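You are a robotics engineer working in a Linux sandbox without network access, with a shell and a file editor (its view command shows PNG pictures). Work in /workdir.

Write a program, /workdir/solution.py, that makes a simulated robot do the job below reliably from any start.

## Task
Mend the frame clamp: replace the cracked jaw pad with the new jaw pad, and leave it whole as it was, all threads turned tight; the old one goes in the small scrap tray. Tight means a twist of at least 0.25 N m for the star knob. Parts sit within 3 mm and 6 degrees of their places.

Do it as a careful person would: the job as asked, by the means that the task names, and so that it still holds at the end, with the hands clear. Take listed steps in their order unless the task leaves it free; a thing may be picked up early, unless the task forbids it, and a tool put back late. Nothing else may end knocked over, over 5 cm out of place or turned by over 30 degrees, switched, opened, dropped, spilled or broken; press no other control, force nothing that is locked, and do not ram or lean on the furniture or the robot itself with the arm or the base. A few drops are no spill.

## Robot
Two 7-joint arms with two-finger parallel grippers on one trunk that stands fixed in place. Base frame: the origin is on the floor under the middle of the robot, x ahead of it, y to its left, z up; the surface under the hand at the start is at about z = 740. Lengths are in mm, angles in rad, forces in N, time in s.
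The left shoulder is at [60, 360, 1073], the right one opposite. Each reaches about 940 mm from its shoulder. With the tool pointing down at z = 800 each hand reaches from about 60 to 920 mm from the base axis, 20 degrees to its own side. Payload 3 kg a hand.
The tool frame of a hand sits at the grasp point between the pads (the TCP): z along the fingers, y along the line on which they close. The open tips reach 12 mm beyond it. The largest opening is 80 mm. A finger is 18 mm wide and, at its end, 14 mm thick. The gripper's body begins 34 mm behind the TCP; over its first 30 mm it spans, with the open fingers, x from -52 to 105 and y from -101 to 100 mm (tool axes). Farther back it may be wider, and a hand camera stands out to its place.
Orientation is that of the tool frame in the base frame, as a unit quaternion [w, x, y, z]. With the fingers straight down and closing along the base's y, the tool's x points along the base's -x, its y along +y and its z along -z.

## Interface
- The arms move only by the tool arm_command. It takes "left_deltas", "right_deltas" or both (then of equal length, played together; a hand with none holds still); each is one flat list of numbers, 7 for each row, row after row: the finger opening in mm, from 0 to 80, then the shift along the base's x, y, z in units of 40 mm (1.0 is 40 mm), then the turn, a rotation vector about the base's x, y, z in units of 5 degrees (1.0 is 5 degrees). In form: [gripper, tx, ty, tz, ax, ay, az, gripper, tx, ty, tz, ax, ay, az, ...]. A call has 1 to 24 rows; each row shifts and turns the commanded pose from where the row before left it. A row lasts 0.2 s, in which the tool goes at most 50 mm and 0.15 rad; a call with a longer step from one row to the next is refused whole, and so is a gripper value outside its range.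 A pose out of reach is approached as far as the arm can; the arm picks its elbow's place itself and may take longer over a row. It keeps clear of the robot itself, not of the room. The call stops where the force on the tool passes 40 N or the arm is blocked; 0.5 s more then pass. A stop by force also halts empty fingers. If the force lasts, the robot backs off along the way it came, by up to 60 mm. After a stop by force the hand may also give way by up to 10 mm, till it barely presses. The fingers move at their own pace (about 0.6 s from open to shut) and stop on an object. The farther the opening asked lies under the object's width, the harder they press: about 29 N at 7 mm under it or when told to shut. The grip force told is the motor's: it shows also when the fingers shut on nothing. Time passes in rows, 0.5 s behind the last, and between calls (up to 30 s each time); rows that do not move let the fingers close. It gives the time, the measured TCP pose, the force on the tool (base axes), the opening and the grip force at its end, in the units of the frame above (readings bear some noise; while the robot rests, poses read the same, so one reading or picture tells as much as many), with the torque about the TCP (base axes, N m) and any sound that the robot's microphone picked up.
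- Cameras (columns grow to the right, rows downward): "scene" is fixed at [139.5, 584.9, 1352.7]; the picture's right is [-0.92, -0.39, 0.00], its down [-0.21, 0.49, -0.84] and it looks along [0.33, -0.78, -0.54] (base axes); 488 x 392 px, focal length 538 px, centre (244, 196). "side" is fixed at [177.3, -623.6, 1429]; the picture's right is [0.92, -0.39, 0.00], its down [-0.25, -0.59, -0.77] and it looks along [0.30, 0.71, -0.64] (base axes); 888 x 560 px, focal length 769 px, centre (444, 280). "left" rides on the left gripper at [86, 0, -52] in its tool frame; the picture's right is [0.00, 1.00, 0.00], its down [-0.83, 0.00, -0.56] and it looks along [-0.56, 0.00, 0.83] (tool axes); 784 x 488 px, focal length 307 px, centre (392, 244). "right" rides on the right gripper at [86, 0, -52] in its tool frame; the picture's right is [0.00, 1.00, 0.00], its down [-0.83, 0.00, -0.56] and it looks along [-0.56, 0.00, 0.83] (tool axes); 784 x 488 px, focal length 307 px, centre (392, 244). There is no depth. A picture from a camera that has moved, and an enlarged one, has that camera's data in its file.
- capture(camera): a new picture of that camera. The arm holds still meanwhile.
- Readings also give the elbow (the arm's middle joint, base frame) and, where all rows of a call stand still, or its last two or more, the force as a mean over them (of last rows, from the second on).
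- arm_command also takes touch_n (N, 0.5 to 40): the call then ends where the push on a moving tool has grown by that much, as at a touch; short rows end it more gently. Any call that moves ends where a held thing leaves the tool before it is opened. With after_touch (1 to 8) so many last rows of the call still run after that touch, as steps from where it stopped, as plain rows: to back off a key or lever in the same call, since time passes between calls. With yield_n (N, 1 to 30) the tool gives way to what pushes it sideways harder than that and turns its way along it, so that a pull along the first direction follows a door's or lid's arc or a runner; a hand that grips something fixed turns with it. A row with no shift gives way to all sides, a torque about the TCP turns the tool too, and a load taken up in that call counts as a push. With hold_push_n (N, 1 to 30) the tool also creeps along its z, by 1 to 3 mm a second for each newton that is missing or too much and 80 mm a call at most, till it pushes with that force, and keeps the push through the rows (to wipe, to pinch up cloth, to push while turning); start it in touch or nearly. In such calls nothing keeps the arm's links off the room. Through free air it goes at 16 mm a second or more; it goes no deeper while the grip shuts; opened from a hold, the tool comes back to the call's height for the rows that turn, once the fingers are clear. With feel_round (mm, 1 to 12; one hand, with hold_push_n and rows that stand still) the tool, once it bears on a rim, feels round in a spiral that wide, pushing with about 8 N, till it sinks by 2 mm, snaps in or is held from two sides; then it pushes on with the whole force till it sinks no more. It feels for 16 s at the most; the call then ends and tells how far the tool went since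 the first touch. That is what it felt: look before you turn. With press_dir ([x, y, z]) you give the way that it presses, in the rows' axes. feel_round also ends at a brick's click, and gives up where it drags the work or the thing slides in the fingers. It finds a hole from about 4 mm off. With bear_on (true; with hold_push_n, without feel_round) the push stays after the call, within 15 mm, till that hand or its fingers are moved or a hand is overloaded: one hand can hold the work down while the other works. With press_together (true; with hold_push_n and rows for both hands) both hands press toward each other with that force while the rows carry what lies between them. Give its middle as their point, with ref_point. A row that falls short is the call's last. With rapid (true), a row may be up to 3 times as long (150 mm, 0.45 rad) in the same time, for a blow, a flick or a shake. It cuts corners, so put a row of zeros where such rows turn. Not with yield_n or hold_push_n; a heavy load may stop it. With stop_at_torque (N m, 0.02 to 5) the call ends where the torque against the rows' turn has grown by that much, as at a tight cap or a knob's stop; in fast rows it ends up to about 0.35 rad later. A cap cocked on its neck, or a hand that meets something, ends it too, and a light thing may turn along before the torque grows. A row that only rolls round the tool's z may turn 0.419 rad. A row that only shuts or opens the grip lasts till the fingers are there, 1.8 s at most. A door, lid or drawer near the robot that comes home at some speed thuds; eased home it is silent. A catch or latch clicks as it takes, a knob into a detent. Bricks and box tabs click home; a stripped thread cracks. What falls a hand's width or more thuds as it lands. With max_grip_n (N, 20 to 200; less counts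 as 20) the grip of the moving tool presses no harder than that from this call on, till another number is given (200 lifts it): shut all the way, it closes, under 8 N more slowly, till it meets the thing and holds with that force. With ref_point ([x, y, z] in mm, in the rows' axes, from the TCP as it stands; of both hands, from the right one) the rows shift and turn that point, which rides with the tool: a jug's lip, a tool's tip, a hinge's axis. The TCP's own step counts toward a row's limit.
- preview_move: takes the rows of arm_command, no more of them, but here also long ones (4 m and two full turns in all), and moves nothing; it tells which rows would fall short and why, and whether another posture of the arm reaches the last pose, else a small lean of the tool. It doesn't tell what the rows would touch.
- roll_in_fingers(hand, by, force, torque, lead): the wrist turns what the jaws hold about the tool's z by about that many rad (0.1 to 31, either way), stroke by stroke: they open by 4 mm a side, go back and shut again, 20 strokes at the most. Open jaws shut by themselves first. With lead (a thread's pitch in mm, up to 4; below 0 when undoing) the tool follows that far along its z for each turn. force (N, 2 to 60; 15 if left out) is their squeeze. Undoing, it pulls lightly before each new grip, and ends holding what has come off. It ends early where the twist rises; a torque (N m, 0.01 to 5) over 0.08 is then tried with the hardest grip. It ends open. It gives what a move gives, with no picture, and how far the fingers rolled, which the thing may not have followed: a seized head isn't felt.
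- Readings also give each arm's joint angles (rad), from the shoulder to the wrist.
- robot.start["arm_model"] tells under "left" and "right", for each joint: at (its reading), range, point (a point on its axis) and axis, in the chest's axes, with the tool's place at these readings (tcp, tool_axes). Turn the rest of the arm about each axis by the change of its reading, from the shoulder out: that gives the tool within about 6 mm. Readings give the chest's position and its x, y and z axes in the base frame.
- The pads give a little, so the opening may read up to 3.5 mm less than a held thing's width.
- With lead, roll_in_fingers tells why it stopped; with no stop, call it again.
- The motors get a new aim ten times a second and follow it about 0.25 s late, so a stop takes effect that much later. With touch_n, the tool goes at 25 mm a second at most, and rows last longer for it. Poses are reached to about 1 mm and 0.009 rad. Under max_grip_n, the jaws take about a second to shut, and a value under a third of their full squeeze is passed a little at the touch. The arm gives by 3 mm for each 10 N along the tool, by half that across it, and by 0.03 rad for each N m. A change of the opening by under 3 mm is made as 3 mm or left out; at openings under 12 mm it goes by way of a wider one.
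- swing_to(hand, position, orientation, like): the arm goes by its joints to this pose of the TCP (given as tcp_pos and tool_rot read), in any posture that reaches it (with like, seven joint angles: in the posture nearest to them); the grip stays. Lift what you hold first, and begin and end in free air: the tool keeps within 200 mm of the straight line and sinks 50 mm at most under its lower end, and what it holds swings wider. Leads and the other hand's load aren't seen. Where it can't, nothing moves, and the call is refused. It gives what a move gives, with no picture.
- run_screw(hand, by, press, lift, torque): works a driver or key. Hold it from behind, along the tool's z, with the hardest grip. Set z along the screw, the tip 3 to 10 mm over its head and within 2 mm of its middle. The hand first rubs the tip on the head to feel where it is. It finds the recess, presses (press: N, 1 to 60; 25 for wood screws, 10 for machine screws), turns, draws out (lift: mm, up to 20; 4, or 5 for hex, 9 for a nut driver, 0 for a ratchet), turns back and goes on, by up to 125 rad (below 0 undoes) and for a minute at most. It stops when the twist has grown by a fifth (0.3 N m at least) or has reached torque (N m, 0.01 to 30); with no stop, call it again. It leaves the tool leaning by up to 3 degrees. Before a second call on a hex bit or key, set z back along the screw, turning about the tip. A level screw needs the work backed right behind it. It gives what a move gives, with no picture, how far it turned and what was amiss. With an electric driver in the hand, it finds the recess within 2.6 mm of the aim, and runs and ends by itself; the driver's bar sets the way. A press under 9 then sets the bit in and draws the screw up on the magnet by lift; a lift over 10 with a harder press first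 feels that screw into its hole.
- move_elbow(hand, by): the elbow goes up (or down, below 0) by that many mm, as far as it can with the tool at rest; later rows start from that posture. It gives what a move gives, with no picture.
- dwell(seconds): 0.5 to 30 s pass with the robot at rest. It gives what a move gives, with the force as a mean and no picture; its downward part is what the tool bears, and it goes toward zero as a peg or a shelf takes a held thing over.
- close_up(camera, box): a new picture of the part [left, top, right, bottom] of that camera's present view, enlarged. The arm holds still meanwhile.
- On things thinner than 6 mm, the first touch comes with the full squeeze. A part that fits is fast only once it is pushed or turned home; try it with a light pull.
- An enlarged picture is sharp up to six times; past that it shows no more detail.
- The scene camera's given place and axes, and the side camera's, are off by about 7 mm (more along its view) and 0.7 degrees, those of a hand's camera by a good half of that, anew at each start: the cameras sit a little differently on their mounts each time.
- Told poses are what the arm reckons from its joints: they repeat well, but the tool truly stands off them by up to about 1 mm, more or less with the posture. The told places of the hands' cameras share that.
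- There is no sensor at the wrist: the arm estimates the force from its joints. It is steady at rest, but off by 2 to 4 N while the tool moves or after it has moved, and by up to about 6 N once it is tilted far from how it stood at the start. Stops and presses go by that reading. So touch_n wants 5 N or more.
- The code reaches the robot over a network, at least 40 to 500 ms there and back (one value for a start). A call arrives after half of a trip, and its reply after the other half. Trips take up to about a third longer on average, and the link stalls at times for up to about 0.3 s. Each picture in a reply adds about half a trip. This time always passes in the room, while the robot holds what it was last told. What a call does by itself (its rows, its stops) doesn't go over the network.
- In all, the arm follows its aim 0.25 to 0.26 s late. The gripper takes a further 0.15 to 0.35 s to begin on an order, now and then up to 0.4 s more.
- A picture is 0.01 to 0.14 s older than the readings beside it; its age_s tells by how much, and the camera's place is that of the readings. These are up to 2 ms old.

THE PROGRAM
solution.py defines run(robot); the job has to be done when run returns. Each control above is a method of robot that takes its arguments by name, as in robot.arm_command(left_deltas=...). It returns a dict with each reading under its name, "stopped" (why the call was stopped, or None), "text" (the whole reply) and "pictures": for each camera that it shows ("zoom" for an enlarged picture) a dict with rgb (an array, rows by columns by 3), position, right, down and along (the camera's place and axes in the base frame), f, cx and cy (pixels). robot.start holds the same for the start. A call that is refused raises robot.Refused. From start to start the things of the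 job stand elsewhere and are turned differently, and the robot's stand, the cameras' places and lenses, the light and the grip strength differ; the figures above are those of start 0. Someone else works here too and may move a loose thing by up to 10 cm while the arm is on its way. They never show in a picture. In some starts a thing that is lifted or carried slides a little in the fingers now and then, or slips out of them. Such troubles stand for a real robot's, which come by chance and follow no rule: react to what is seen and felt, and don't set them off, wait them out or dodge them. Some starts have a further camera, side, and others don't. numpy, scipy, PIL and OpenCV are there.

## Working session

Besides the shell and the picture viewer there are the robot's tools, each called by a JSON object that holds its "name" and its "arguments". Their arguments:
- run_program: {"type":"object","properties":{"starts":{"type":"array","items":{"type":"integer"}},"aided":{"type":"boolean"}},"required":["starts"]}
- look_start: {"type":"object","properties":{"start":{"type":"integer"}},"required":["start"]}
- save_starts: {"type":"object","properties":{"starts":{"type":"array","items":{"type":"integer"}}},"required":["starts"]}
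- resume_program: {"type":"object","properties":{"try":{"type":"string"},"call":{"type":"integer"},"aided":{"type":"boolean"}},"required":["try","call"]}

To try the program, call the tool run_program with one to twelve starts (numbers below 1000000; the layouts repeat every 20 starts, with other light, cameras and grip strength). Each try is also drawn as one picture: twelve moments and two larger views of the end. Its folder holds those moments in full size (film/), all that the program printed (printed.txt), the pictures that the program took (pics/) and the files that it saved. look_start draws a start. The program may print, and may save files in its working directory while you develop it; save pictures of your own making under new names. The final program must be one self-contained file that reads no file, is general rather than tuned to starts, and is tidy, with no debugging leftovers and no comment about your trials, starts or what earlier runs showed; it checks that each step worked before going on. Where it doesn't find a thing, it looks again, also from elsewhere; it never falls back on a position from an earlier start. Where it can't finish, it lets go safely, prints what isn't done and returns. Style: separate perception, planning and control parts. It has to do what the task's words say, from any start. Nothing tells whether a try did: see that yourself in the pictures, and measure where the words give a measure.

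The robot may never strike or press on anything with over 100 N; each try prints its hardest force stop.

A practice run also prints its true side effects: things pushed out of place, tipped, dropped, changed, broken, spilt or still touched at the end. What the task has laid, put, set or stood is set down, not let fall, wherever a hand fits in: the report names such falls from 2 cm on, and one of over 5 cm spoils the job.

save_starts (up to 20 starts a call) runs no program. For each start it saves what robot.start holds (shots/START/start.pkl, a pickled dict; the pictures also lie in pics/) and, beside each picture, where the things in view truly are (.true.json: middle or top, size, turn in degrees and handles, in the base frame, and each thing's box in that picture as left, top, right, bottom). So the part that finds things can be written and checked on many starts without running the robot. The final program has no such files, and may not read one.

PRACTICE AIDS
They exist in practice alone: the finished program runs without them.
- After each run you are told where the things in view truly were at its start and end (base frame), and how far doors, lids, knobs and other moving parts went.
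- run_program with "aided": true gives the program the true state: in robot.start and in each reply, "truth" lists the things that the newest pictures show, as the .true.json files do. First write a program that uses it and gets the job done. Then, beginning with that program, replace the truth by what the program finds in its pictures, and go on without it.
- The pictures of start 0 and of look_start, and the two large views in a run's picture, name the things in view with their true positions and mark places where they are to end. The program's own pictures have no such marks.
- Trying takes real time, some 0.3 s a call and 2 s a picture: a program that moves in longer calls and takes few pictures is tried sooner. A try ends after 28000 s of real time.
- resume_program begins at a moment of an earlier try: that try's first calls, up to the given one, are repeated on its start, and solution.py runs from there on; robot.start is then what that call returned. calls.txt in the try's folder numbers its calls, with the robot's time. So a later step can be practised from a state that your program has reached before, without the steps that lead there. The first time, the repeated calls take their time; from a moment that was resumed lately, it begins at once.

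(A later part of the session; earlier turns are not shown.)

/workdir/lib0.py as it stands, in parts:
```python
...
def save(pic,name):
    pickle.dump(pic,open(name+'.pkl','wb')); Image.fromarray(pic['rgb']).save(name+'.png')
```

View /workdir/v/chk58.png

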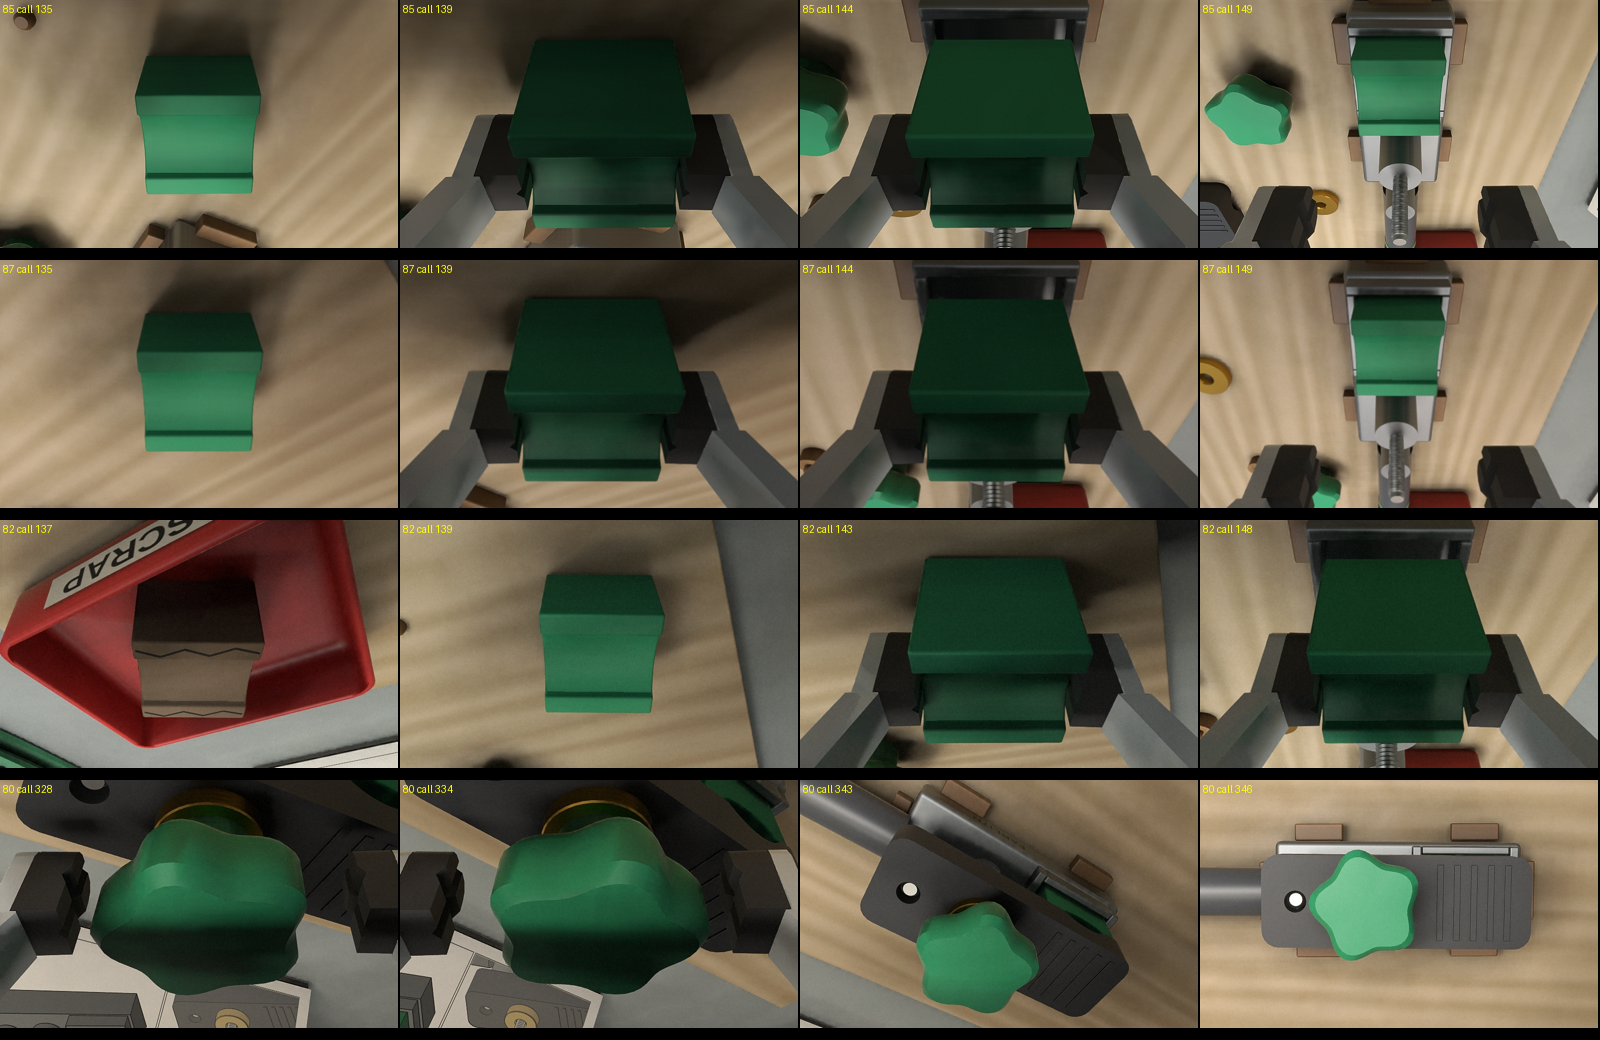

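{"name": "run_program", "arguments": {"starts": [1088,2189,3290,4391,5492,6593,7694,8795,9896,10997,12098,13199]}}

```text
start 1088: the program ran to its end; ended at 648 s after 308 calls; force stops 0; side effects: none; picture: runs/059_start1088/film.png
truly, at the start (base frame, mm): new jaw pad middle [484.0, 210.0, 764.0], turned -127.0 degrees; clamp upper jaw middle [490.0, 83.0, 810.0], turned -90.0 degrees; thrust washer middle [490.0, 69.0, 822.0], turned -90.0 degrees; star knob middle [489.0, 69.0, 839.0], turned -90.0 degrees; cracked jaw pad middle [490.0, 120.0, 784.0], turned -90.0 degrees; clamp scrap top [520.0, -135.0, 753.0], turned -90.0 degrees; small scrap tray middle [520.0, -135.0, 763.0], turned -90.0 degrees; frame clamp leaflet middle [771.0, -8.0, 873.0], turned -101.0 degrees; clamp lower jaw middle [490.0, 47.0, 792.0], turned -90.0 degrees; folded green t-shirt middle [674.0, -444.0, 769.0], turned -89.0 degrees; folded green t-shirt middle [691.0, -439.0, 749.0], turned -91.0 degrees; frame clamp kit board middle [445.0, 70.0, 751.0], turned -90.0 degrees; green crew t-shirt middle [644.0, 609.0, 797.0], its own corners (two of the hem, then the upper outer ends) [[553.0, 645.0, 746.0], [592.0, 615.0, 745.0], [537.0, 520.0, 754.0], [555.0, 580.0, 745.0]], the middle of its top edge [682.0, 604.0, 841.0], 11% lying open; shirt basket middle [640.0, 610.0, 762.0], turned 90.0 degrees
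truly, at the end (base frame, mm): new jaw pad middle [490.0, 121.0, 784.0], turned -91.0 degrees; clamp upper jaw middle [489.0, 83.0, 810.0], turned -90.0 degrees; thrust washer middle [490.0, 69.0, 822.0], turned -15.0 degrees; star knob middle [490.0, 68.0, 839.0], turned -3.0 degrees; cracked jaw pad middle [522.0, -134.0, 768.0], turned -135.0 degrees; clamp scrap top [520.0, -135.0, 753.0], turned -90.0 degrees; green crew t-shirt middle [644.0, 609.0, 797.0], its own corners (two of the hem, then the upper outer ends) [[553.0, 645.0, 746.0], [592.0, 615.0, 745.0], [537.0, 520.0, 754.0], [555.0, 580.0, 745.0]], the middle of its top edge [682.0, 604.0, 841.0], 11% lying open; folded green t-shirt middle [674.0, -444.0, 769.0], turned -89.0 degrees; shirt basket middle [640.0, 610.0, 762.0], turned 90.0 degrees; folded green t-shirt middle [691.0, -439.0, 749.0], turned -91.0 degrees
Trying again: the left hand was stopped on its way.
The clamp is mended and the cracked pad is in the scrap tray.

start 2189: the program ran to its end; ended at 506 s after 286 calls; force stops 0; side effects: none; picture: runs/059_start2189/film.png
truly, at the start (base frame, mm): new jaw pad middle [393.0, 138.0, 764.0], turned -170.0 degrees; clamp upper jaw middle [490.0, 83.0, 810.0], turned -90.0 degrees; thrust washer middle [490.0, 69.0, 822.0], turned -90.0 degrees; star knob middle [489.0, 69.0, 839.0], turned -90.0 degrees; cracked jaw pad middle [490.0, 120.0, 784.0], turned -90.0 degrees; clamp scrap top [520.0, -135.0, 753.0], turned -90.0 degrees; small scrap tray middle [520.0, -135.0, 763.0], turned -90.0 degrees; clamp lower jaw middle [490.0, 47.0, 792.0], turned -90.0 degrees; frame clamp leaflet middle [785.0, 106.0, 873.0], turned -92.0 degrees; frame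 clamp kit board middle [445.0, 70.0, 751.0], turned -90.0 degrees; folded green t-shirt middle [674.0, -444.0, 769.0], turned -89.0 degrees; folded green t-shirt middle [691.0, -439.0, 749.0], turned -91.0 degrees; green crew t-shirt middle [644.0, 609.0, 797.0], its own corners (two of the hem, then the upper outer ends) [[553.0, 645.0, 746.0], [592.0, 615.0, 745.0], [537.0, 520.0, 754.0], [555.0, 580.0, 745.0]], the middle of its top edge [682.0, 604.0, 841.0], 11% lying open; shirt basket middle [640.0, 610.0, 762.0], turned 90.0 degrees
truly, at the end (base frame, mm): new jaw pad middle [490.0, 121.0, 784.0], turned -91.0 degrees; clamp upper jaw middle [489.0, 83.0, 810.0], turned -90.0 degrees; thrust washer middle [490.0, 69.0, 822.0], turned -21.0 degrees; star knob middle [490.0, 68.0, 839.0], turned -5.0 degrees; cracked jaw pad middle [522.0, -134.0, 768.0], turned -135.0 degrees; clamp scrap top [520.0, -135.0, 753.0], turned -90.0 degrees; green crew t-shirt middle [644.0, 609.0, 797.0], its own corners (two of the hem, then the upper outer ends) [[553.0, 645.0, 746.0], [592.0, 615.0, 745.0], [537.0, 520.0, 754.0], [555.0, 580.0, 745.0]], the middle of its top edge [682.0, 604.0, 841.0], 11% lying open; folded green t-shirt middle [674.0, -444.0, 769.0], turned -89.0 degrees; shirt basket middle [640.0, 610.0, 762.0], turned 90.0 degrees; folded green t-shirt middle [691.0, -439.0, 749.0], turned -91.0 degrees
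Trying again: the thrust washer slipped out.
The clamp is mended and the cracked pad is in the scrap tray.

start 3290: the program ran to its end; ended at 542 s after 278 calls; force stops 0; side effects: none; picture: runs/059_start3290/film.png
truly, at the start (base frame, mm): new jaw pad middle [567.0, -7.0, 764.0], turned -36.0 degrees; clamp upper jaw middle [640.0, 33.0, 810.0], turned -90.0 degrees; thrust washer middle [640.0, 19.0, 822.0], turned -90.0 degrees; star knob middle [639.0, 19.0, 839.0], turned -90.0 degrees; cracked jaw pad middle [640.0, 70.0, 784.0], turned -90.0 degrees; clamp scrap top [670.0, -185.0, 753.0], turned -90.0 degrees; clamp lower jaw middle [640.0, -3.0, 792.0], turned -90.0 degrees; small scrap tray middle [670.0, -185.0, 763.0], turned -90.0 degrees; frame clamp kit board middle [595.0, 20.0, 751.0], turned -90.0 degrees; green crew t-shirt middle [794.0, 559.0, 797.0], its own corners (two of the hem, then the upper outer ends) [[703.0, 595.0, 746.0], [742.0, 565.0, 745.0], [687.0, 470.0, 754.0], [705.0, 530.0, 745.0]], the middle of its top edge [832.0, 554.0, 841.0], 11% lying open
truly, at the end (base frame, mm): new jaw pad middle [641.0, 71.0, 784.0], turned -90.0 degrees; clamp upper jaw middle [640.0, 33.0, 810.0], turned -91.0 degrees; thrust washer middle [640.0, 19.0, 822.0], turned -91.0 degrees; star knob middle [640.0, 17.0, 839.0], turned -6.0 degrees; cracked jaw pad middle [669.0, -185.0, 768.0], turned -45.0 degrees; clamp scrap top [670.0, -185.0, 753.0], turned -90.0 degrees
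The clamp is mended and the cracked pad is in the scrap tray.

start 4391: the program ran to its end; ended at 505 s after 270 calls; force stops 0; side effects: none; picture: runs/059_start4391/film.png
truly, at the start (base frame, mm): new jaw pad middle [511.0, 212.0, 764.0], turned 77.0 degrees; clamp upper jaw middle [590.0, 133.0, 810.0], turned -90.0 degrees; thrust washer middle [590.0, 119.0, 822.0], turned -90.0 degrees; star knob middle [588.0, 119.0, 839.0], turned -90.0 degrees; cracked jaw pad middle [590.0, 170.0, 784.0], turned -90.0 degrees; clamp scrap top [620.0, -85.0, 753.0], turned -90.0 degrees; small scrap tray middle [620.0, -85.0, 763.0], turned -90.0 degrees; folded green t-shirt middle [774.0, -394.0, 769.0], turned -89.0 degrees; clamp lower jaw middle [590.0, 97.0, 792.0], turned -90.0 degrees; frame clamp kit board middle [545.0, 120.0, 751.0], turned -90.0 degrees; folded green t-shirt middle [791.0, -389.0, 749.0], turned -91.0 degrees
truly, at the end (base frame, mm): new jaw pad middle [590.0, 170.0, 784.0], turned 90.0 degrees; clamp upper jaw middle [589.0, 133.0, 810.0], turned -90.0 degrees; thrust washer middle [590.0, 119.0, 822.0], turned -102.0 degrees; star knob middle [591.0, 118.0, 839.0], turned 36.0 degrees; cracked jaw pad middle [620.0, -84.0, 768.0], turned -45.0 degrees; clamp scrap top [620.0, -85.0, 753.0], turned -90.0 degrees
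The clamp is mended and the cracked pad is in the scrap tray.

start 5492: the program ran to its end; ended at 544 s after 285 calls; force stops 0; side effects: none; picture: runs/059_start5492/film.png
truly, at the start (base frame, mm): new jaw pad middle [455.0, 128.0, 764.0], turned 102.0 degrees; clamp upper jaw middle [540.0, -67.0, 810.0], turned -90.0 degrees; thrust washer middle [540.0, -81.0, 822.0], turned -90.0 degrees; star knob middle [539.0, -81.0, 839.0], turned -90.0 degrees; cracked jaw pad middle [540.0, -30.0, 784.0], turned -90.0 degrees; clamp scrap top [570.0, -285.0, 753.0], turned -90.0 degrees; small scrap tray middle [570.0, -285.0, 763.0], turned -90.0 degrees; green crew t-shirt middle [694.0, 459.0, 797.0], its own corners (two of the hem, then the upper outer ends) [[602.0, 495.0, 746.0], [641.0, 465.0, 745.0], [586.0, 370.0, 754.0], [605.0, 430.0, 745.0]], the middle of its top edge [732.0, 454.0, 841.0], 11% lying open; shirt basket middle [690.0, 460.0, 762.0], turned 90.0 degrees; clamp lower jaw middle [540.0, -103.0, 792.0], turned -90.0 degrees; frame clamp leaflet middle [808.0, -176.0, 873.0], turned -93.0 degrees; frame clamp kit board middle [495.0, -80.0, 751.0], turned -90.0 degrees; folded green t-shirt middle [724.0, -594.0, 769.0], turned -89.0 degrees; folded green t-shirt middle [741.0, -589.0, 749.0], turned -91.0 degrees
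truly, at the end (base frame, mm): new jaw pad middle [541.0, -31.0, 784.0], turned 89.0 degrees; clamp upper jaw middle [541.0, -68.0, 810.0], turned -92.0 degrees; thrust washer middle [540.0, -82.0, 822.0], turned -118.0 degrees; star knob middle [540.0, -83.0, 839.0], turned -10.0 degrees; cracked jaw pad middle [570.0, -285.0, 768.0], turned -45.0 degrees; clamp scrap top [570.0, -285.0, 753.0], turned -90.0 degrees; green crew t-shirt middle [694.0, 459.0, 797.0], its own corners (two of the hem, then the upper outer ends) [[602.0, 495.0, 746.0], [641.0, 465.0, 745.0], [586.0, 370.0, 754.0], [605.0, 430.0, 745.0]], the middle of its top edge [732.0, 454.0, 841.0], 11% lying open; small scrap tray middle [570.0, -285.0, 763.0], turned -90.0 degrees; shirt basket middle [690.0, 460.0, 762.0], turned 90.0 degrees
Trying again: the left hand was stopped on its way.
The clamp is mended and the cracked pad is in the scrap tray.

start 6593: the program ran to its end; ended at 475 s after 287 calls; force stops 0; side effects: none; picture: runs/059_start6593/film.png
truly, at the start (base frame, mm): new jaw pad middle [536.0, 235.0, 764.0], turned -165.0 degrees; clamp upper jaw middle [640.0, 133.0, 810.0], turned -90.0 degrees; thrust washer middle [640.0, 119.0, 822.0], turned -90.0 degrees; star knob middle [638.0, 119.0, 839.0], turned -90.0 degrees; cracked jaw pad middle [640.0, 170.0, 784.0], turned -90.0 degrees; clamp scrap top [670.0, -85.0, 753.0], turned -90.0 degrees; small scrap tray middle [670.0, -85.0, 763.0], turned -90.0 degrees; clamp lower jaw middle [640.0, 97.0, 792.0], turned -90.0 degrees; frame clamp kit board middle [595.0, 120.0, 751.0], turned -90.0 degrees
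truly, at the end (base frame, mm): new jaw pad middle [641.0, 171.0, 784.0], turned 89.0 degrees; clamp upper jaw middle [640.0, 134.0, 810.0], turned -90.0 degrees; thrust washer middle [641.0, 119.0, 822.0], turned -73.0 degrees; star knob middle [641.0, 118.0, 839.0], turned 46.0 degrees; cracked jaw pad middle [668.0, -84.0, 768.0], turned -45.0 degrees; clamp scrap top [670.0, -85.0, 753.0], turned -90.0 degrees
Trying again: the fingers did not get the thrust washer.
The clamp is mended and the cracked pad is in the scrap tray.

start 7694: the program ran to its end; ended at 510 s after 275 calls; force stops 0; side effects: none; picture: runs/059_start7694/film.png
truly, at the start (base frame, mm): new jaw pad middle [640.0, 149.0, 764.0], turned -147.0 degrees; clamp upper jaw middle [640.0, -67.0, 810.0], turned -90.0 degrees; thrust washer middle [640.0, -81.0, 822.0], turned -90.0 degrees; star knob middle [639.0, -81.0, 839.0], turned -90.0 degrees; cracked jaw pad middle [640.0, -30.0, 784.0], turned -90.0 degrees; clamp scrap top [670.0, -285.0, 753.0], turned -90.0 degrees; small scrap tray middle [670.0, -285.0, 763.0], turned -90.0 degrees; clamp lower jaw middle [640.0, -103.0, 792.0], turned -90.0 degrees; frame clamp kit board middle [595.0, -80.0, 751.0], turned -90.0 degrees
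truly, at the end (base frame, mm): new jaw pad middle [640.0, -29.0, 784.0], turned -91.0 degrees; clamp upper jaw middle [639.0, -66.0, 810.0], turned -91.0 degrees; thrust washer middle [640.0, -80.0, 822.0], turned -90.0 degrees; star knob middle [640.0, -82.0, 839.0], turned -4.0 degrees; cracked jaw pad middle [668.0, -285.0, 768.0], turned -135.0 degrees; clamp scrap top [670.0, -285.0, 753.0], turned -90.0 degrees
The clamp is mended and the cracked pad is in the scrap tray.

start 8795: the program ran to its end; ended at 509 s after 313 calls; force stops 0; side effects: none; picture: runs/059_start8795/film.png
truly, at the start (base frame, mm): new jaw pad middle [566.0, 265.0, 764.0], turned -99.0 degrees; clamp upper jaw middle [640.0, 133.0, 810.0], turned -90.0 degrees; thrust washer middle [640.0, 119.0, 822.0], turned -90.0 degrees; star knob middle [639.0, 119.0, 839.0], turned -90.0 degrees; cracked jaw pad middle [640.0, 170.0, 784.0], turned -90.0 degrees; clamp scrap top [670.0, -85.0, 753.0], turned -90.0 degrees; small scrap tray middle [670.0, -85.0, 763.0], turned -90.0 degrees; clamp lower jaw middle [640.0, 97.0, 792.0], turned -90.0 degrees; frame clamp kit board middle [595.0, 120.0, 751.0], turned -90.0 degrees; frame clamp leaflet middle [884.0, 219.0, 873.0], turned -88.0 degrees; folded green t-shirt middle [824.0, -394.0, 769.0], turned -89.0 degrees; folded green t-shirt middle [841.0, -389.0, 749.0], turned -91.0 degrees
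truly, at the end (base frame, mm): new jaw pad middle [640.0, 170.0, 784.0], turned -90.0 degrees; clamp upper jaw middle [640.0, 133.0, 810.0], turned -90.0 degrees; thrust washer middle [639.0, 119.0, 822.0], turned -132.0 degrees; star knob middle [640.0, 117.0, 839.0], turned 5.0 degrees; cracked jaw pad middle [670.0, -85.0, 768.0], turned -44.0 degrees; clamp scrap top [670.0, -85.0, 753.0], turned -90.0 degrees
Trying again: the thrust washer slipped out.
The clamp is mended and the cracked pad is in the scrap tray.

start 9896: the program ran to its end; ended at 603 s after 288 calls; force stops 0; side effects: none; picture: runs/059_start9896/film.png
truly, at the start (base frame, mm): new jaw pad middle [517.0, 179.0, 764.0], turned -17.0 degrees; clamp upper jaw middle [590.0, 33.0, 810.0], turned -90.0 degrees; thrust washer middle [590.0, 19.0, 822.0], turned -90.0 degrees; star knob middle [589.0, 19.0, 839.0], turned -90.0 degrees; cracked jaw pad middle [590.0, 70.0, 784.0], turned -90.0 degrees; clamp scrap top [620.0, -185.0, 753.0], turned -90.0 degrees; small scrap tray middle [620.0, -185.0, 763.0], turned -90.0 degrees; clamp lower jaw middle [590.0, -3.0, 792.0], turned -90.0 degrees; frame clamp kit board middle [545.0, 20.0, 751.0], turned -90.0 degrees; frame clamp leaflet middle [847.0, 16.0, 873.0], turned -87.0 degrees; green crew t-shirt middle [744.0, 559.0, 797.0], its own corners (two of the hem, then the upper outer ends) [[652.0, 595.0, 746.0], [691.0, 565.0, 745.0], [636.0, 470.0, 754.0], [655.0, 530.0, 745.0]], the middle of its top edge [782.0, 554.0, 841.0], 11% lying open; shirt basket middle [740.0, 560.0, 762.0], turned 90.0 degrees; folded green t-shirt middle [774.0, -494.0, 769.0], turned -89.0 degrees
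truly, at the end (base frame, mm): new jaw pad middle [590.0, 70.0, 784.0], turned -90.0 degrees; clamp upper jaw middle [589.0, 33.0, 810.0], turned -90.0 degrees; thrust washer middle [589.0, 20.0, 822.0], turned -15.0 degrees; star knob middle [589.0, 18.0, 839.0], turned -4.0 degrees; cracked jaw pad middle [620.0, -185.0, 768.0], turned -45.0 degrees; clamp scrap top [620.0, -185.0, 753.0], turned -90.0 degrees
Trying again: the left hand was stopped on its way.
The clamp is mended and the cracked pad is in the scrap tray.

start 10997: the program ran to its end; ended at 410 s after 268 calls; force stops 0; side effects: none; picture: runs/059_start10997/film.png
truly, at the start (base frame, mm): new jaw pad middle [511.0, -1.0, 764.0], turned 3.0 degrees; clamp upper jaw middle [590.0, -67.0, 810.0], turned -90.0 degrees; thrust washer middle [590.0, -81.0, 822.0], turned -90.0 degrees; star knob middle [589.0, -81.0, 839.0], turned -90.0 degrees; cracked jaw pad middle [590.0, -30.0, 784.0], turned -90.0 degrees; clamp scrap top [620.0, -285.0, 753.0], turned -90.0 degrees; small scrap tray middle [620.0, -285.0, 763.0], turned -90.0 degrees; clamp lower jaw middle [590.0, -103.0, 792.0], turned -90.0 degrees; frame clamp kit board middle [545.0, -80.0, 751.0], turned -90.0 degrees; green crew t-shirt middle [744.0, 459.0, 797.0], its own corners (two of the hem, then the upper outer ends) [[652.0, 495.0, 746.0], [691.0, 465.0, 745.0], [636.0, 370.0, 754.0], [655.0, 430.0, 745.0]], the middle of its top edge [782.0, 454.0, 841.0], 11% lying open; shirt basket middle [740.0, 460.0, 762.0], turned 90.0 degrees
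truly, at the end (base frame, mm): new jaw pad middle [589.0, -29.0, 784.0], turned -91.0 degrees; clamp upper jaw middle [589.0, -65.0, 810.0], turned -90.0 degrees; thrust washer middle [590.0, -80.0, 822.0], turned -15.0 degrees; star knob middle [589.0, -82.0, 839.0], turned -8.0 degrees; cracked jaw pad middle [620.0, -283.0, 768.0], turned -30.0 degrees; clamp scrap top [620.0, -285.0, 753.0], turned -90.0 degrees
The clamp is mended and the cracked pad is in the scrap tray.

start 12098: the program ran to its end; ended at 438 s after 272 calls; force stops 0; side effects: none; picture: runs/059_start12098/film.png
truly, at the start (base frame, mm): new jaw pad middle [522.0, 157.0, 764.0], turned -134.0 degrees; clamp upper jaw middle [540.0, 33.0, 810.0], turned -90.0 degrees; thrust washer middle [540.0, 19.0, 822.0], turned -90.0 degrees; star knob middle [539.0, 19.0, 839.0], turned -90.0 degrees; cracked jaw pad middle [540.0, 70.0, 784.0], turned -90.0 degrees; clamp scrap top [570.0, -185.0, 753.0], turned -90.0 degrees; small scrap tray middle [570.0, -185.0, 763.0], turned -90.0 degrees; clamp lower jaw middle [540.0, -3.0, 792.0], turned -90.0 degrees; frame clamp kit board middle [495.0, 20.0, 751.0], turned -90.0 degrees; frame clamp leaflet middle [791.0, 52.0, 873.0], turned -91.0 degrees; folded green t-shirt middle [724.0, -494.0, 769.0], turned -89.0 degrees; green crew t-shirt middle [694.0, 559.0, 797.0], its own corners (two of the hem, then the upper outer ends) [[602.0, 595.0, 746.0], [641.0, 565.0, 745.0], [586.0, 470.0, 754.0], [605.0, 530.0, 745.0]], the middle of its top edge [732.0, 554.0, 841.0], 11% lying open; folded green t-shirt middle [741.0, -489.0, 749.0], turned -91.0 degrees; shirt basket middle [690.0, 560.0, 762.0], turned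 90.0 degrees
truly, at the end (base frame, mm): new jaw pad middle [540.0, 71.0, 784.0], turned -91.0 degrees; clamp upper jaw middle [538.0, 34.0, 810.0], turned -89.0 degrees; thrust washer middle [539.0, 19.0, 822.0], turned -91.0 degrees; star knob middle [540.0, 18.0, 839.0], turned -4.0 degrees; cracked jaw pad middle [571.0, -185.0, 768.0], turned -134.0 degrees; clamp scrap top [570.0, -185.0, 753.0], turned -90.0 degrees; green crew t-shirt middle [694.0, 559.0, 797.0], its own corners (two of the hem, then the upper outer ends) [[602.0, 595.0, 746.0], [641.0, 565.0, 745.0], [586.0, 470.0, 754.0], [605.0, 530.0, 745.0]], the middle of its top edge [732.0, 554.0, 841.0], 11% lying open
The clamp is mended and the cracked pad is in the scrap tray.

start 13199: the program ran to its end; ended at 483 s after 271 calls; force stops 0; side effects: none; picture: runs/059_start13199/film.png
truly, at the start (base frame, mm): new jaw pad middle [488.0, 169.0, 764.0], turned -56.0 degrees; clamp upper jaw middle [490.0, -17.0, 810.0], turned -90.0 degrees; thrust washer middle [490.0, -31.0, 822.0], turned -90.0 degrees; star knob middle [489.0, -31.0, 839.0], turned -90.0 degrees; cracked jaw pad middle [490.0, 20.0, 784.0], turned -90.0 degrees; clamp scrap top [520.0, -235.0, 753.0], turned -90.0 degrees; small scrap tray middle [520.0, -235.0, 763.0], turned -90.0 degrees; green crew t-shirt middle [644.0, 509.0, 797.0], its own corners (two of the hem, then the upper outer ends) [[552.0, 545.0, 746.0], [591.0, 515.0, 745.0], [536.0, 420.0, 754.0], [555.0, 480.0, 745.0]], the middle of its top edge [682.0, 504.0, 841.0], 11% lying open; folded green t-shirt middle [674.0, -544.0, 769.0], turned -89.0 degrees; clamp lower jaw middle [490.0, -53.0, 792.0], turned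 -90.0 degrees; folded green t-shirt middle [691.0, -539.0, 749.0], turned -91.0 degrees; shirt basket middle [640.0, 510.0, 762.0], turned 90.0 degrees; frame clamp leaflet middle [775.0, -83.0, 873.0], turned -88.0 degrees; frame clamp kit board middle [445.0, -30.0, 751.0], turned -90.0 degrees
truly, at the end (base frame, mm): new jaw pad middle [491.0, 21.0, 784.0], turned -90.0 degrees; clamp upper jaw middle [489.0, -16.0, 810.0], turned -90.0 degrees; thrust washer middle [489.0, -31.0, 822.0], turned -92.0 degrees; star knob middle [489.0, -32.0, 839.0], turned -22.0 degrees; cracked jaw pad middle [520.0, -234.0, 768.0], turned -135.0 degrees; clamp scrap top [520.0, -235.0, 753.0], turned -90.0 degrees; green crew t-shirt middle [644.0, 509.0, 797.0], its own corners (two of the hem, then the upper outer ends) [[552.0, 545.0, 746.0], [591.0, 515.0, 745.0], [536.0, 420.0, 754.0], [555.0, 480.0, 745.0]], the middle of its top edge [682.0, 504.0, 841.0], 11% lying open; shirt basket middle [640.0, 510.0, 762.0], turned 90.0 degrees; folded green t-shirt middle [674.0, -544.0, 769.0], turned -89.0 degrees; folded green t-shirt middle [691.0, -539.0, 749.0], turned -91.0 degrees; small scrap tray middle [520.0, -235.0, 763.0], turned -90.0 degrees
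The clamp is mended and the cracked pad is in the scrap tray.
```

```bash
cd /workdir && md5sum solution.py && grep -n "open(\|pickle\|np.load\|imwrite\|imread\|\.save(\|truth\|TODO\|debug" solution.py; grep -n "print(" solution.py; grep -n "^import\|^from" solution.py; grep -n "^# ====" solution.py; grep -n -i "#.*\(trial\|start [0-9]\|run [0-9]\)" solution.py; python3 -m pyflakes solution.py 2>&1 | head -5; sed -n 1,14p solution.py
```

```text
d6cf14e982b1d3ebb25b2a860dffcbf9  solution.py
1653:                print(f"Trying again: {mishap}.")
2298:        print(f"Stopping: {reason}.")
2303:    print(f"Not done: {'; '.join(undone)}." if undone
6:import contextlib
7:import itertools
8:from collections import namedtuple
9:from functools import cached_property, partial
11:import cv2
12:import numpy as np
13:from scipy.spatial import ConvexHull
14:from scipy.spatial.distance import cdist
15:from scipy.spatial.transform import Rotation
18:# ============================================================== geometry
129:# ================================================================ models
372:# ============================================================ perception
1098:# ============================================================== planning
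1488:# =============================================================== control
1614:# =============================================================== the job
python3.13: No module named pyflakes
"""Mend the frame clamp: swap the cracked jaw pad for the new one.

Parts of this file: geometry, models, perception, planning, control, the job.
Lengths are in mm and angles in degrees; a pose is a 4 x 4 matrix.
"""
import contextlib
import itertools
from collections import namedtuple
from functools import cached_property, partial

import cv2
import numpy as np
from scipy.spatial import ConvexHull
from scipy.spatial.distance import cdist
```

```bash
cd /workdir && md5sum solution.py runs/059_start13199/solution.py
for d in runs/047_start* runs/057_start* runs/058_start* runs/059_start*; do t=$(grep -h "Trying again\|Stopping\|Not done" $d/printed.txt | sed 's/Trying again: //' | tr '\n' ' '); [ -n "$t" ] && echo "${d#runs/}: $t"; done
python3 - <<'E'
from PIL import Image, ImageDraw
import glob
def pics(run):
    fs=sorted(f for f in glob.glob(f'runs/{run}/pics/*.png') if not f.split('/')[-1].startswith('000'))
    calls=[l.split() for l in open(f'runs/{run}/calls.txt') if l.split()[-1] in('capture','close_up')]
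    z=[f for f in fs if 'zoom' in f]; cz=[int(c[0]) for c in calls if c[-1]=='close_up']
    return dict(zip(cz,z)), [int(c[0]) for c in calls if c[-1]=='capture']
rows=[]
for run in ['059_start1088','059_start5492','059_start9896','059_start6593','059_start2189','059_start8795']:
    d,caps=pics(run); keys=sorted(d)
    late=[c for c in caps if c>60]
    print(run,'searches at calls',late)
    if not late: continue
    before=[k for k in keys if k<late[0]][-2:]; after=[k for k in keys if k>late[0]][:2]
    rows.append((run,d,before+after))
W=Image.new('RGB',(4*340,len(rows)*215))
for r,(run,d,cs) in enumerate(rows):
    for i,c in enumerate(cs):
        im=Image.open(d[c]).convert('RGB'); im.thumbnail((338,213)); ImageDraw.Draw(im).text((3,3),f'{run[9:]} call {c}',fill=(255,255,0)); W.paste(im,(i*340,r*215))
W.save('v/chk059.png')
E
```

```text
d6cf14e982b1d3ebb25b2a860dffcbf9  solution.py
d6cf14e982b1d3ebb25b2a860dffcbf9  runs/059_start13199/solution.py
047_start58: the left hand was stopped on its way. 
047_start59: the left hand was stopped on its way. the left hand was stopped on its way. the fingers did not get the thrust washer. 
047_start61: the upper jaw slipped out. 
057_start67: the fingers met something on their way to the upper jaw. 
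057_start68: the star knob slipped out. 
057_start71: the thrust washer slipped out. the fingers did not get the star knob. the left hand was stopped on its way. 
058_start80: the thrust washer slipped out. 
059_start1088: the left hand was stopped on its way. 
059_start2189: the thrust washer slipped out. 
059_start5492: the left hand was stopped on its way. 
059_start6593: the fingers did not get the thrust washer. 
059_start8795: the thrust washer slipped out. 
059_start9896: the left hand was stopped on its way. 
059_start1088 searches at calls [145, 167]
059_start5492 searches at calls [178]
059_start9896 searches at calls [147]
059_start6593 searches at calls [179]
059_start2189 searches at calls [177]
059_start8795 searches at calls [102, 155]
```

View /workdir/v/chk059.png

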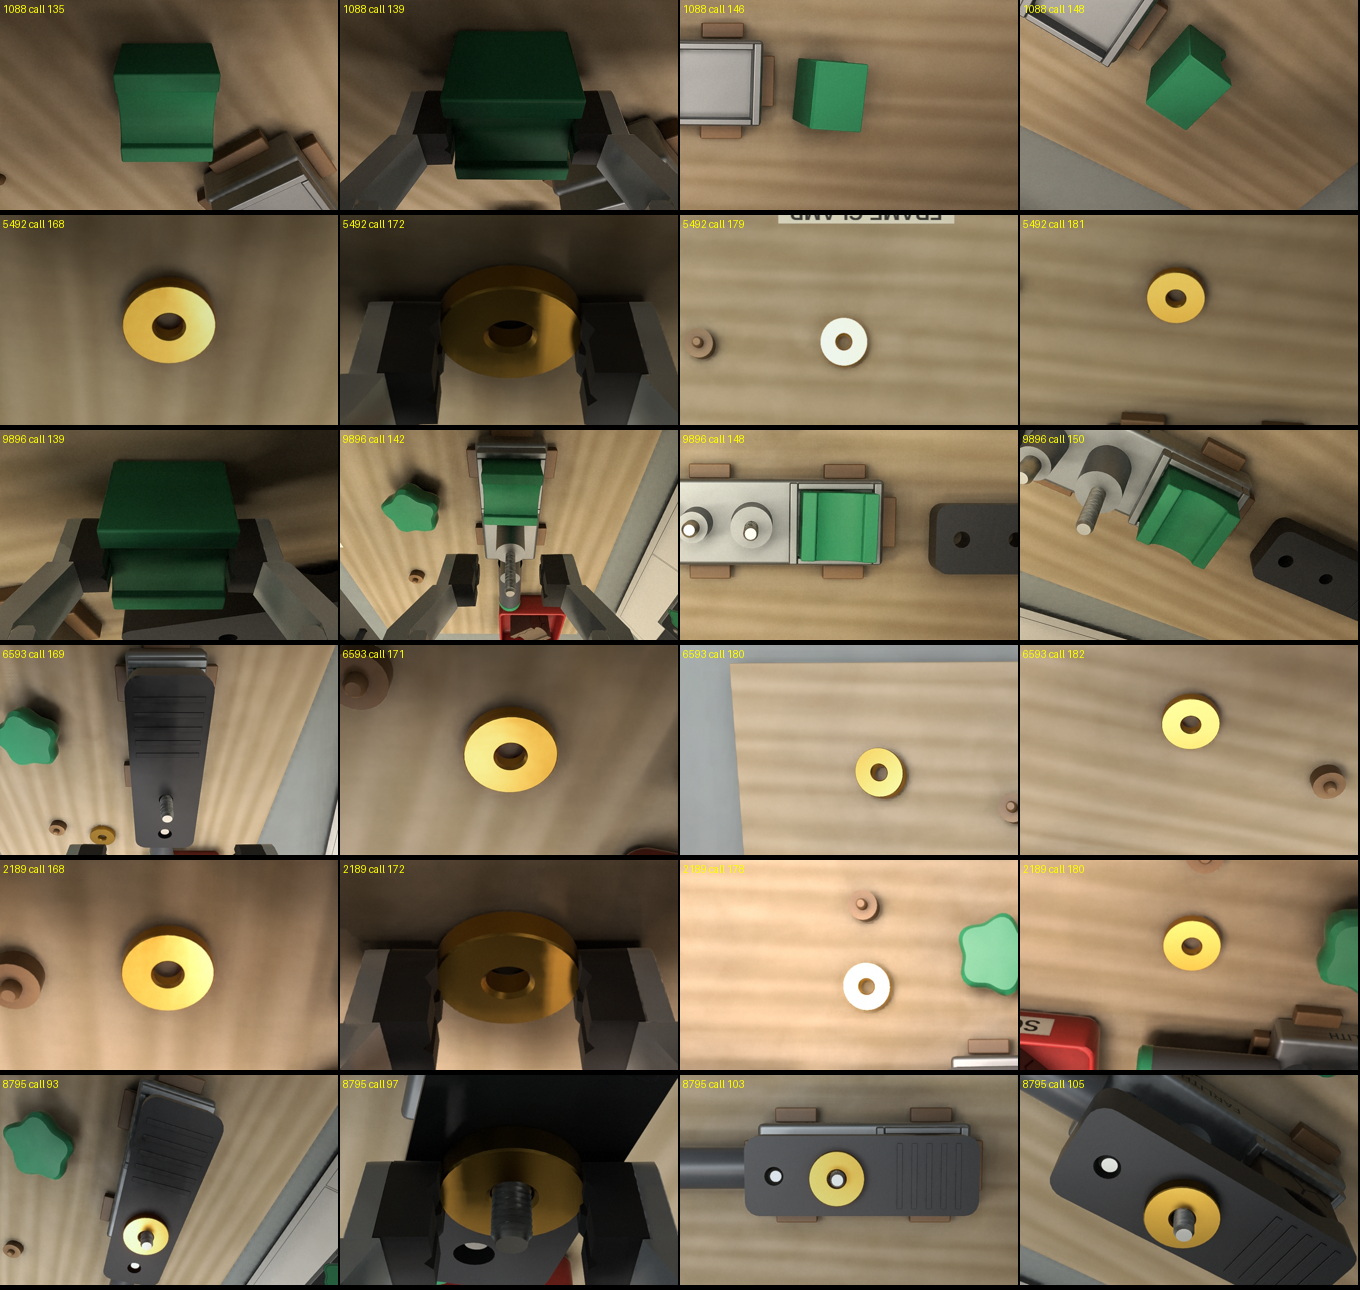

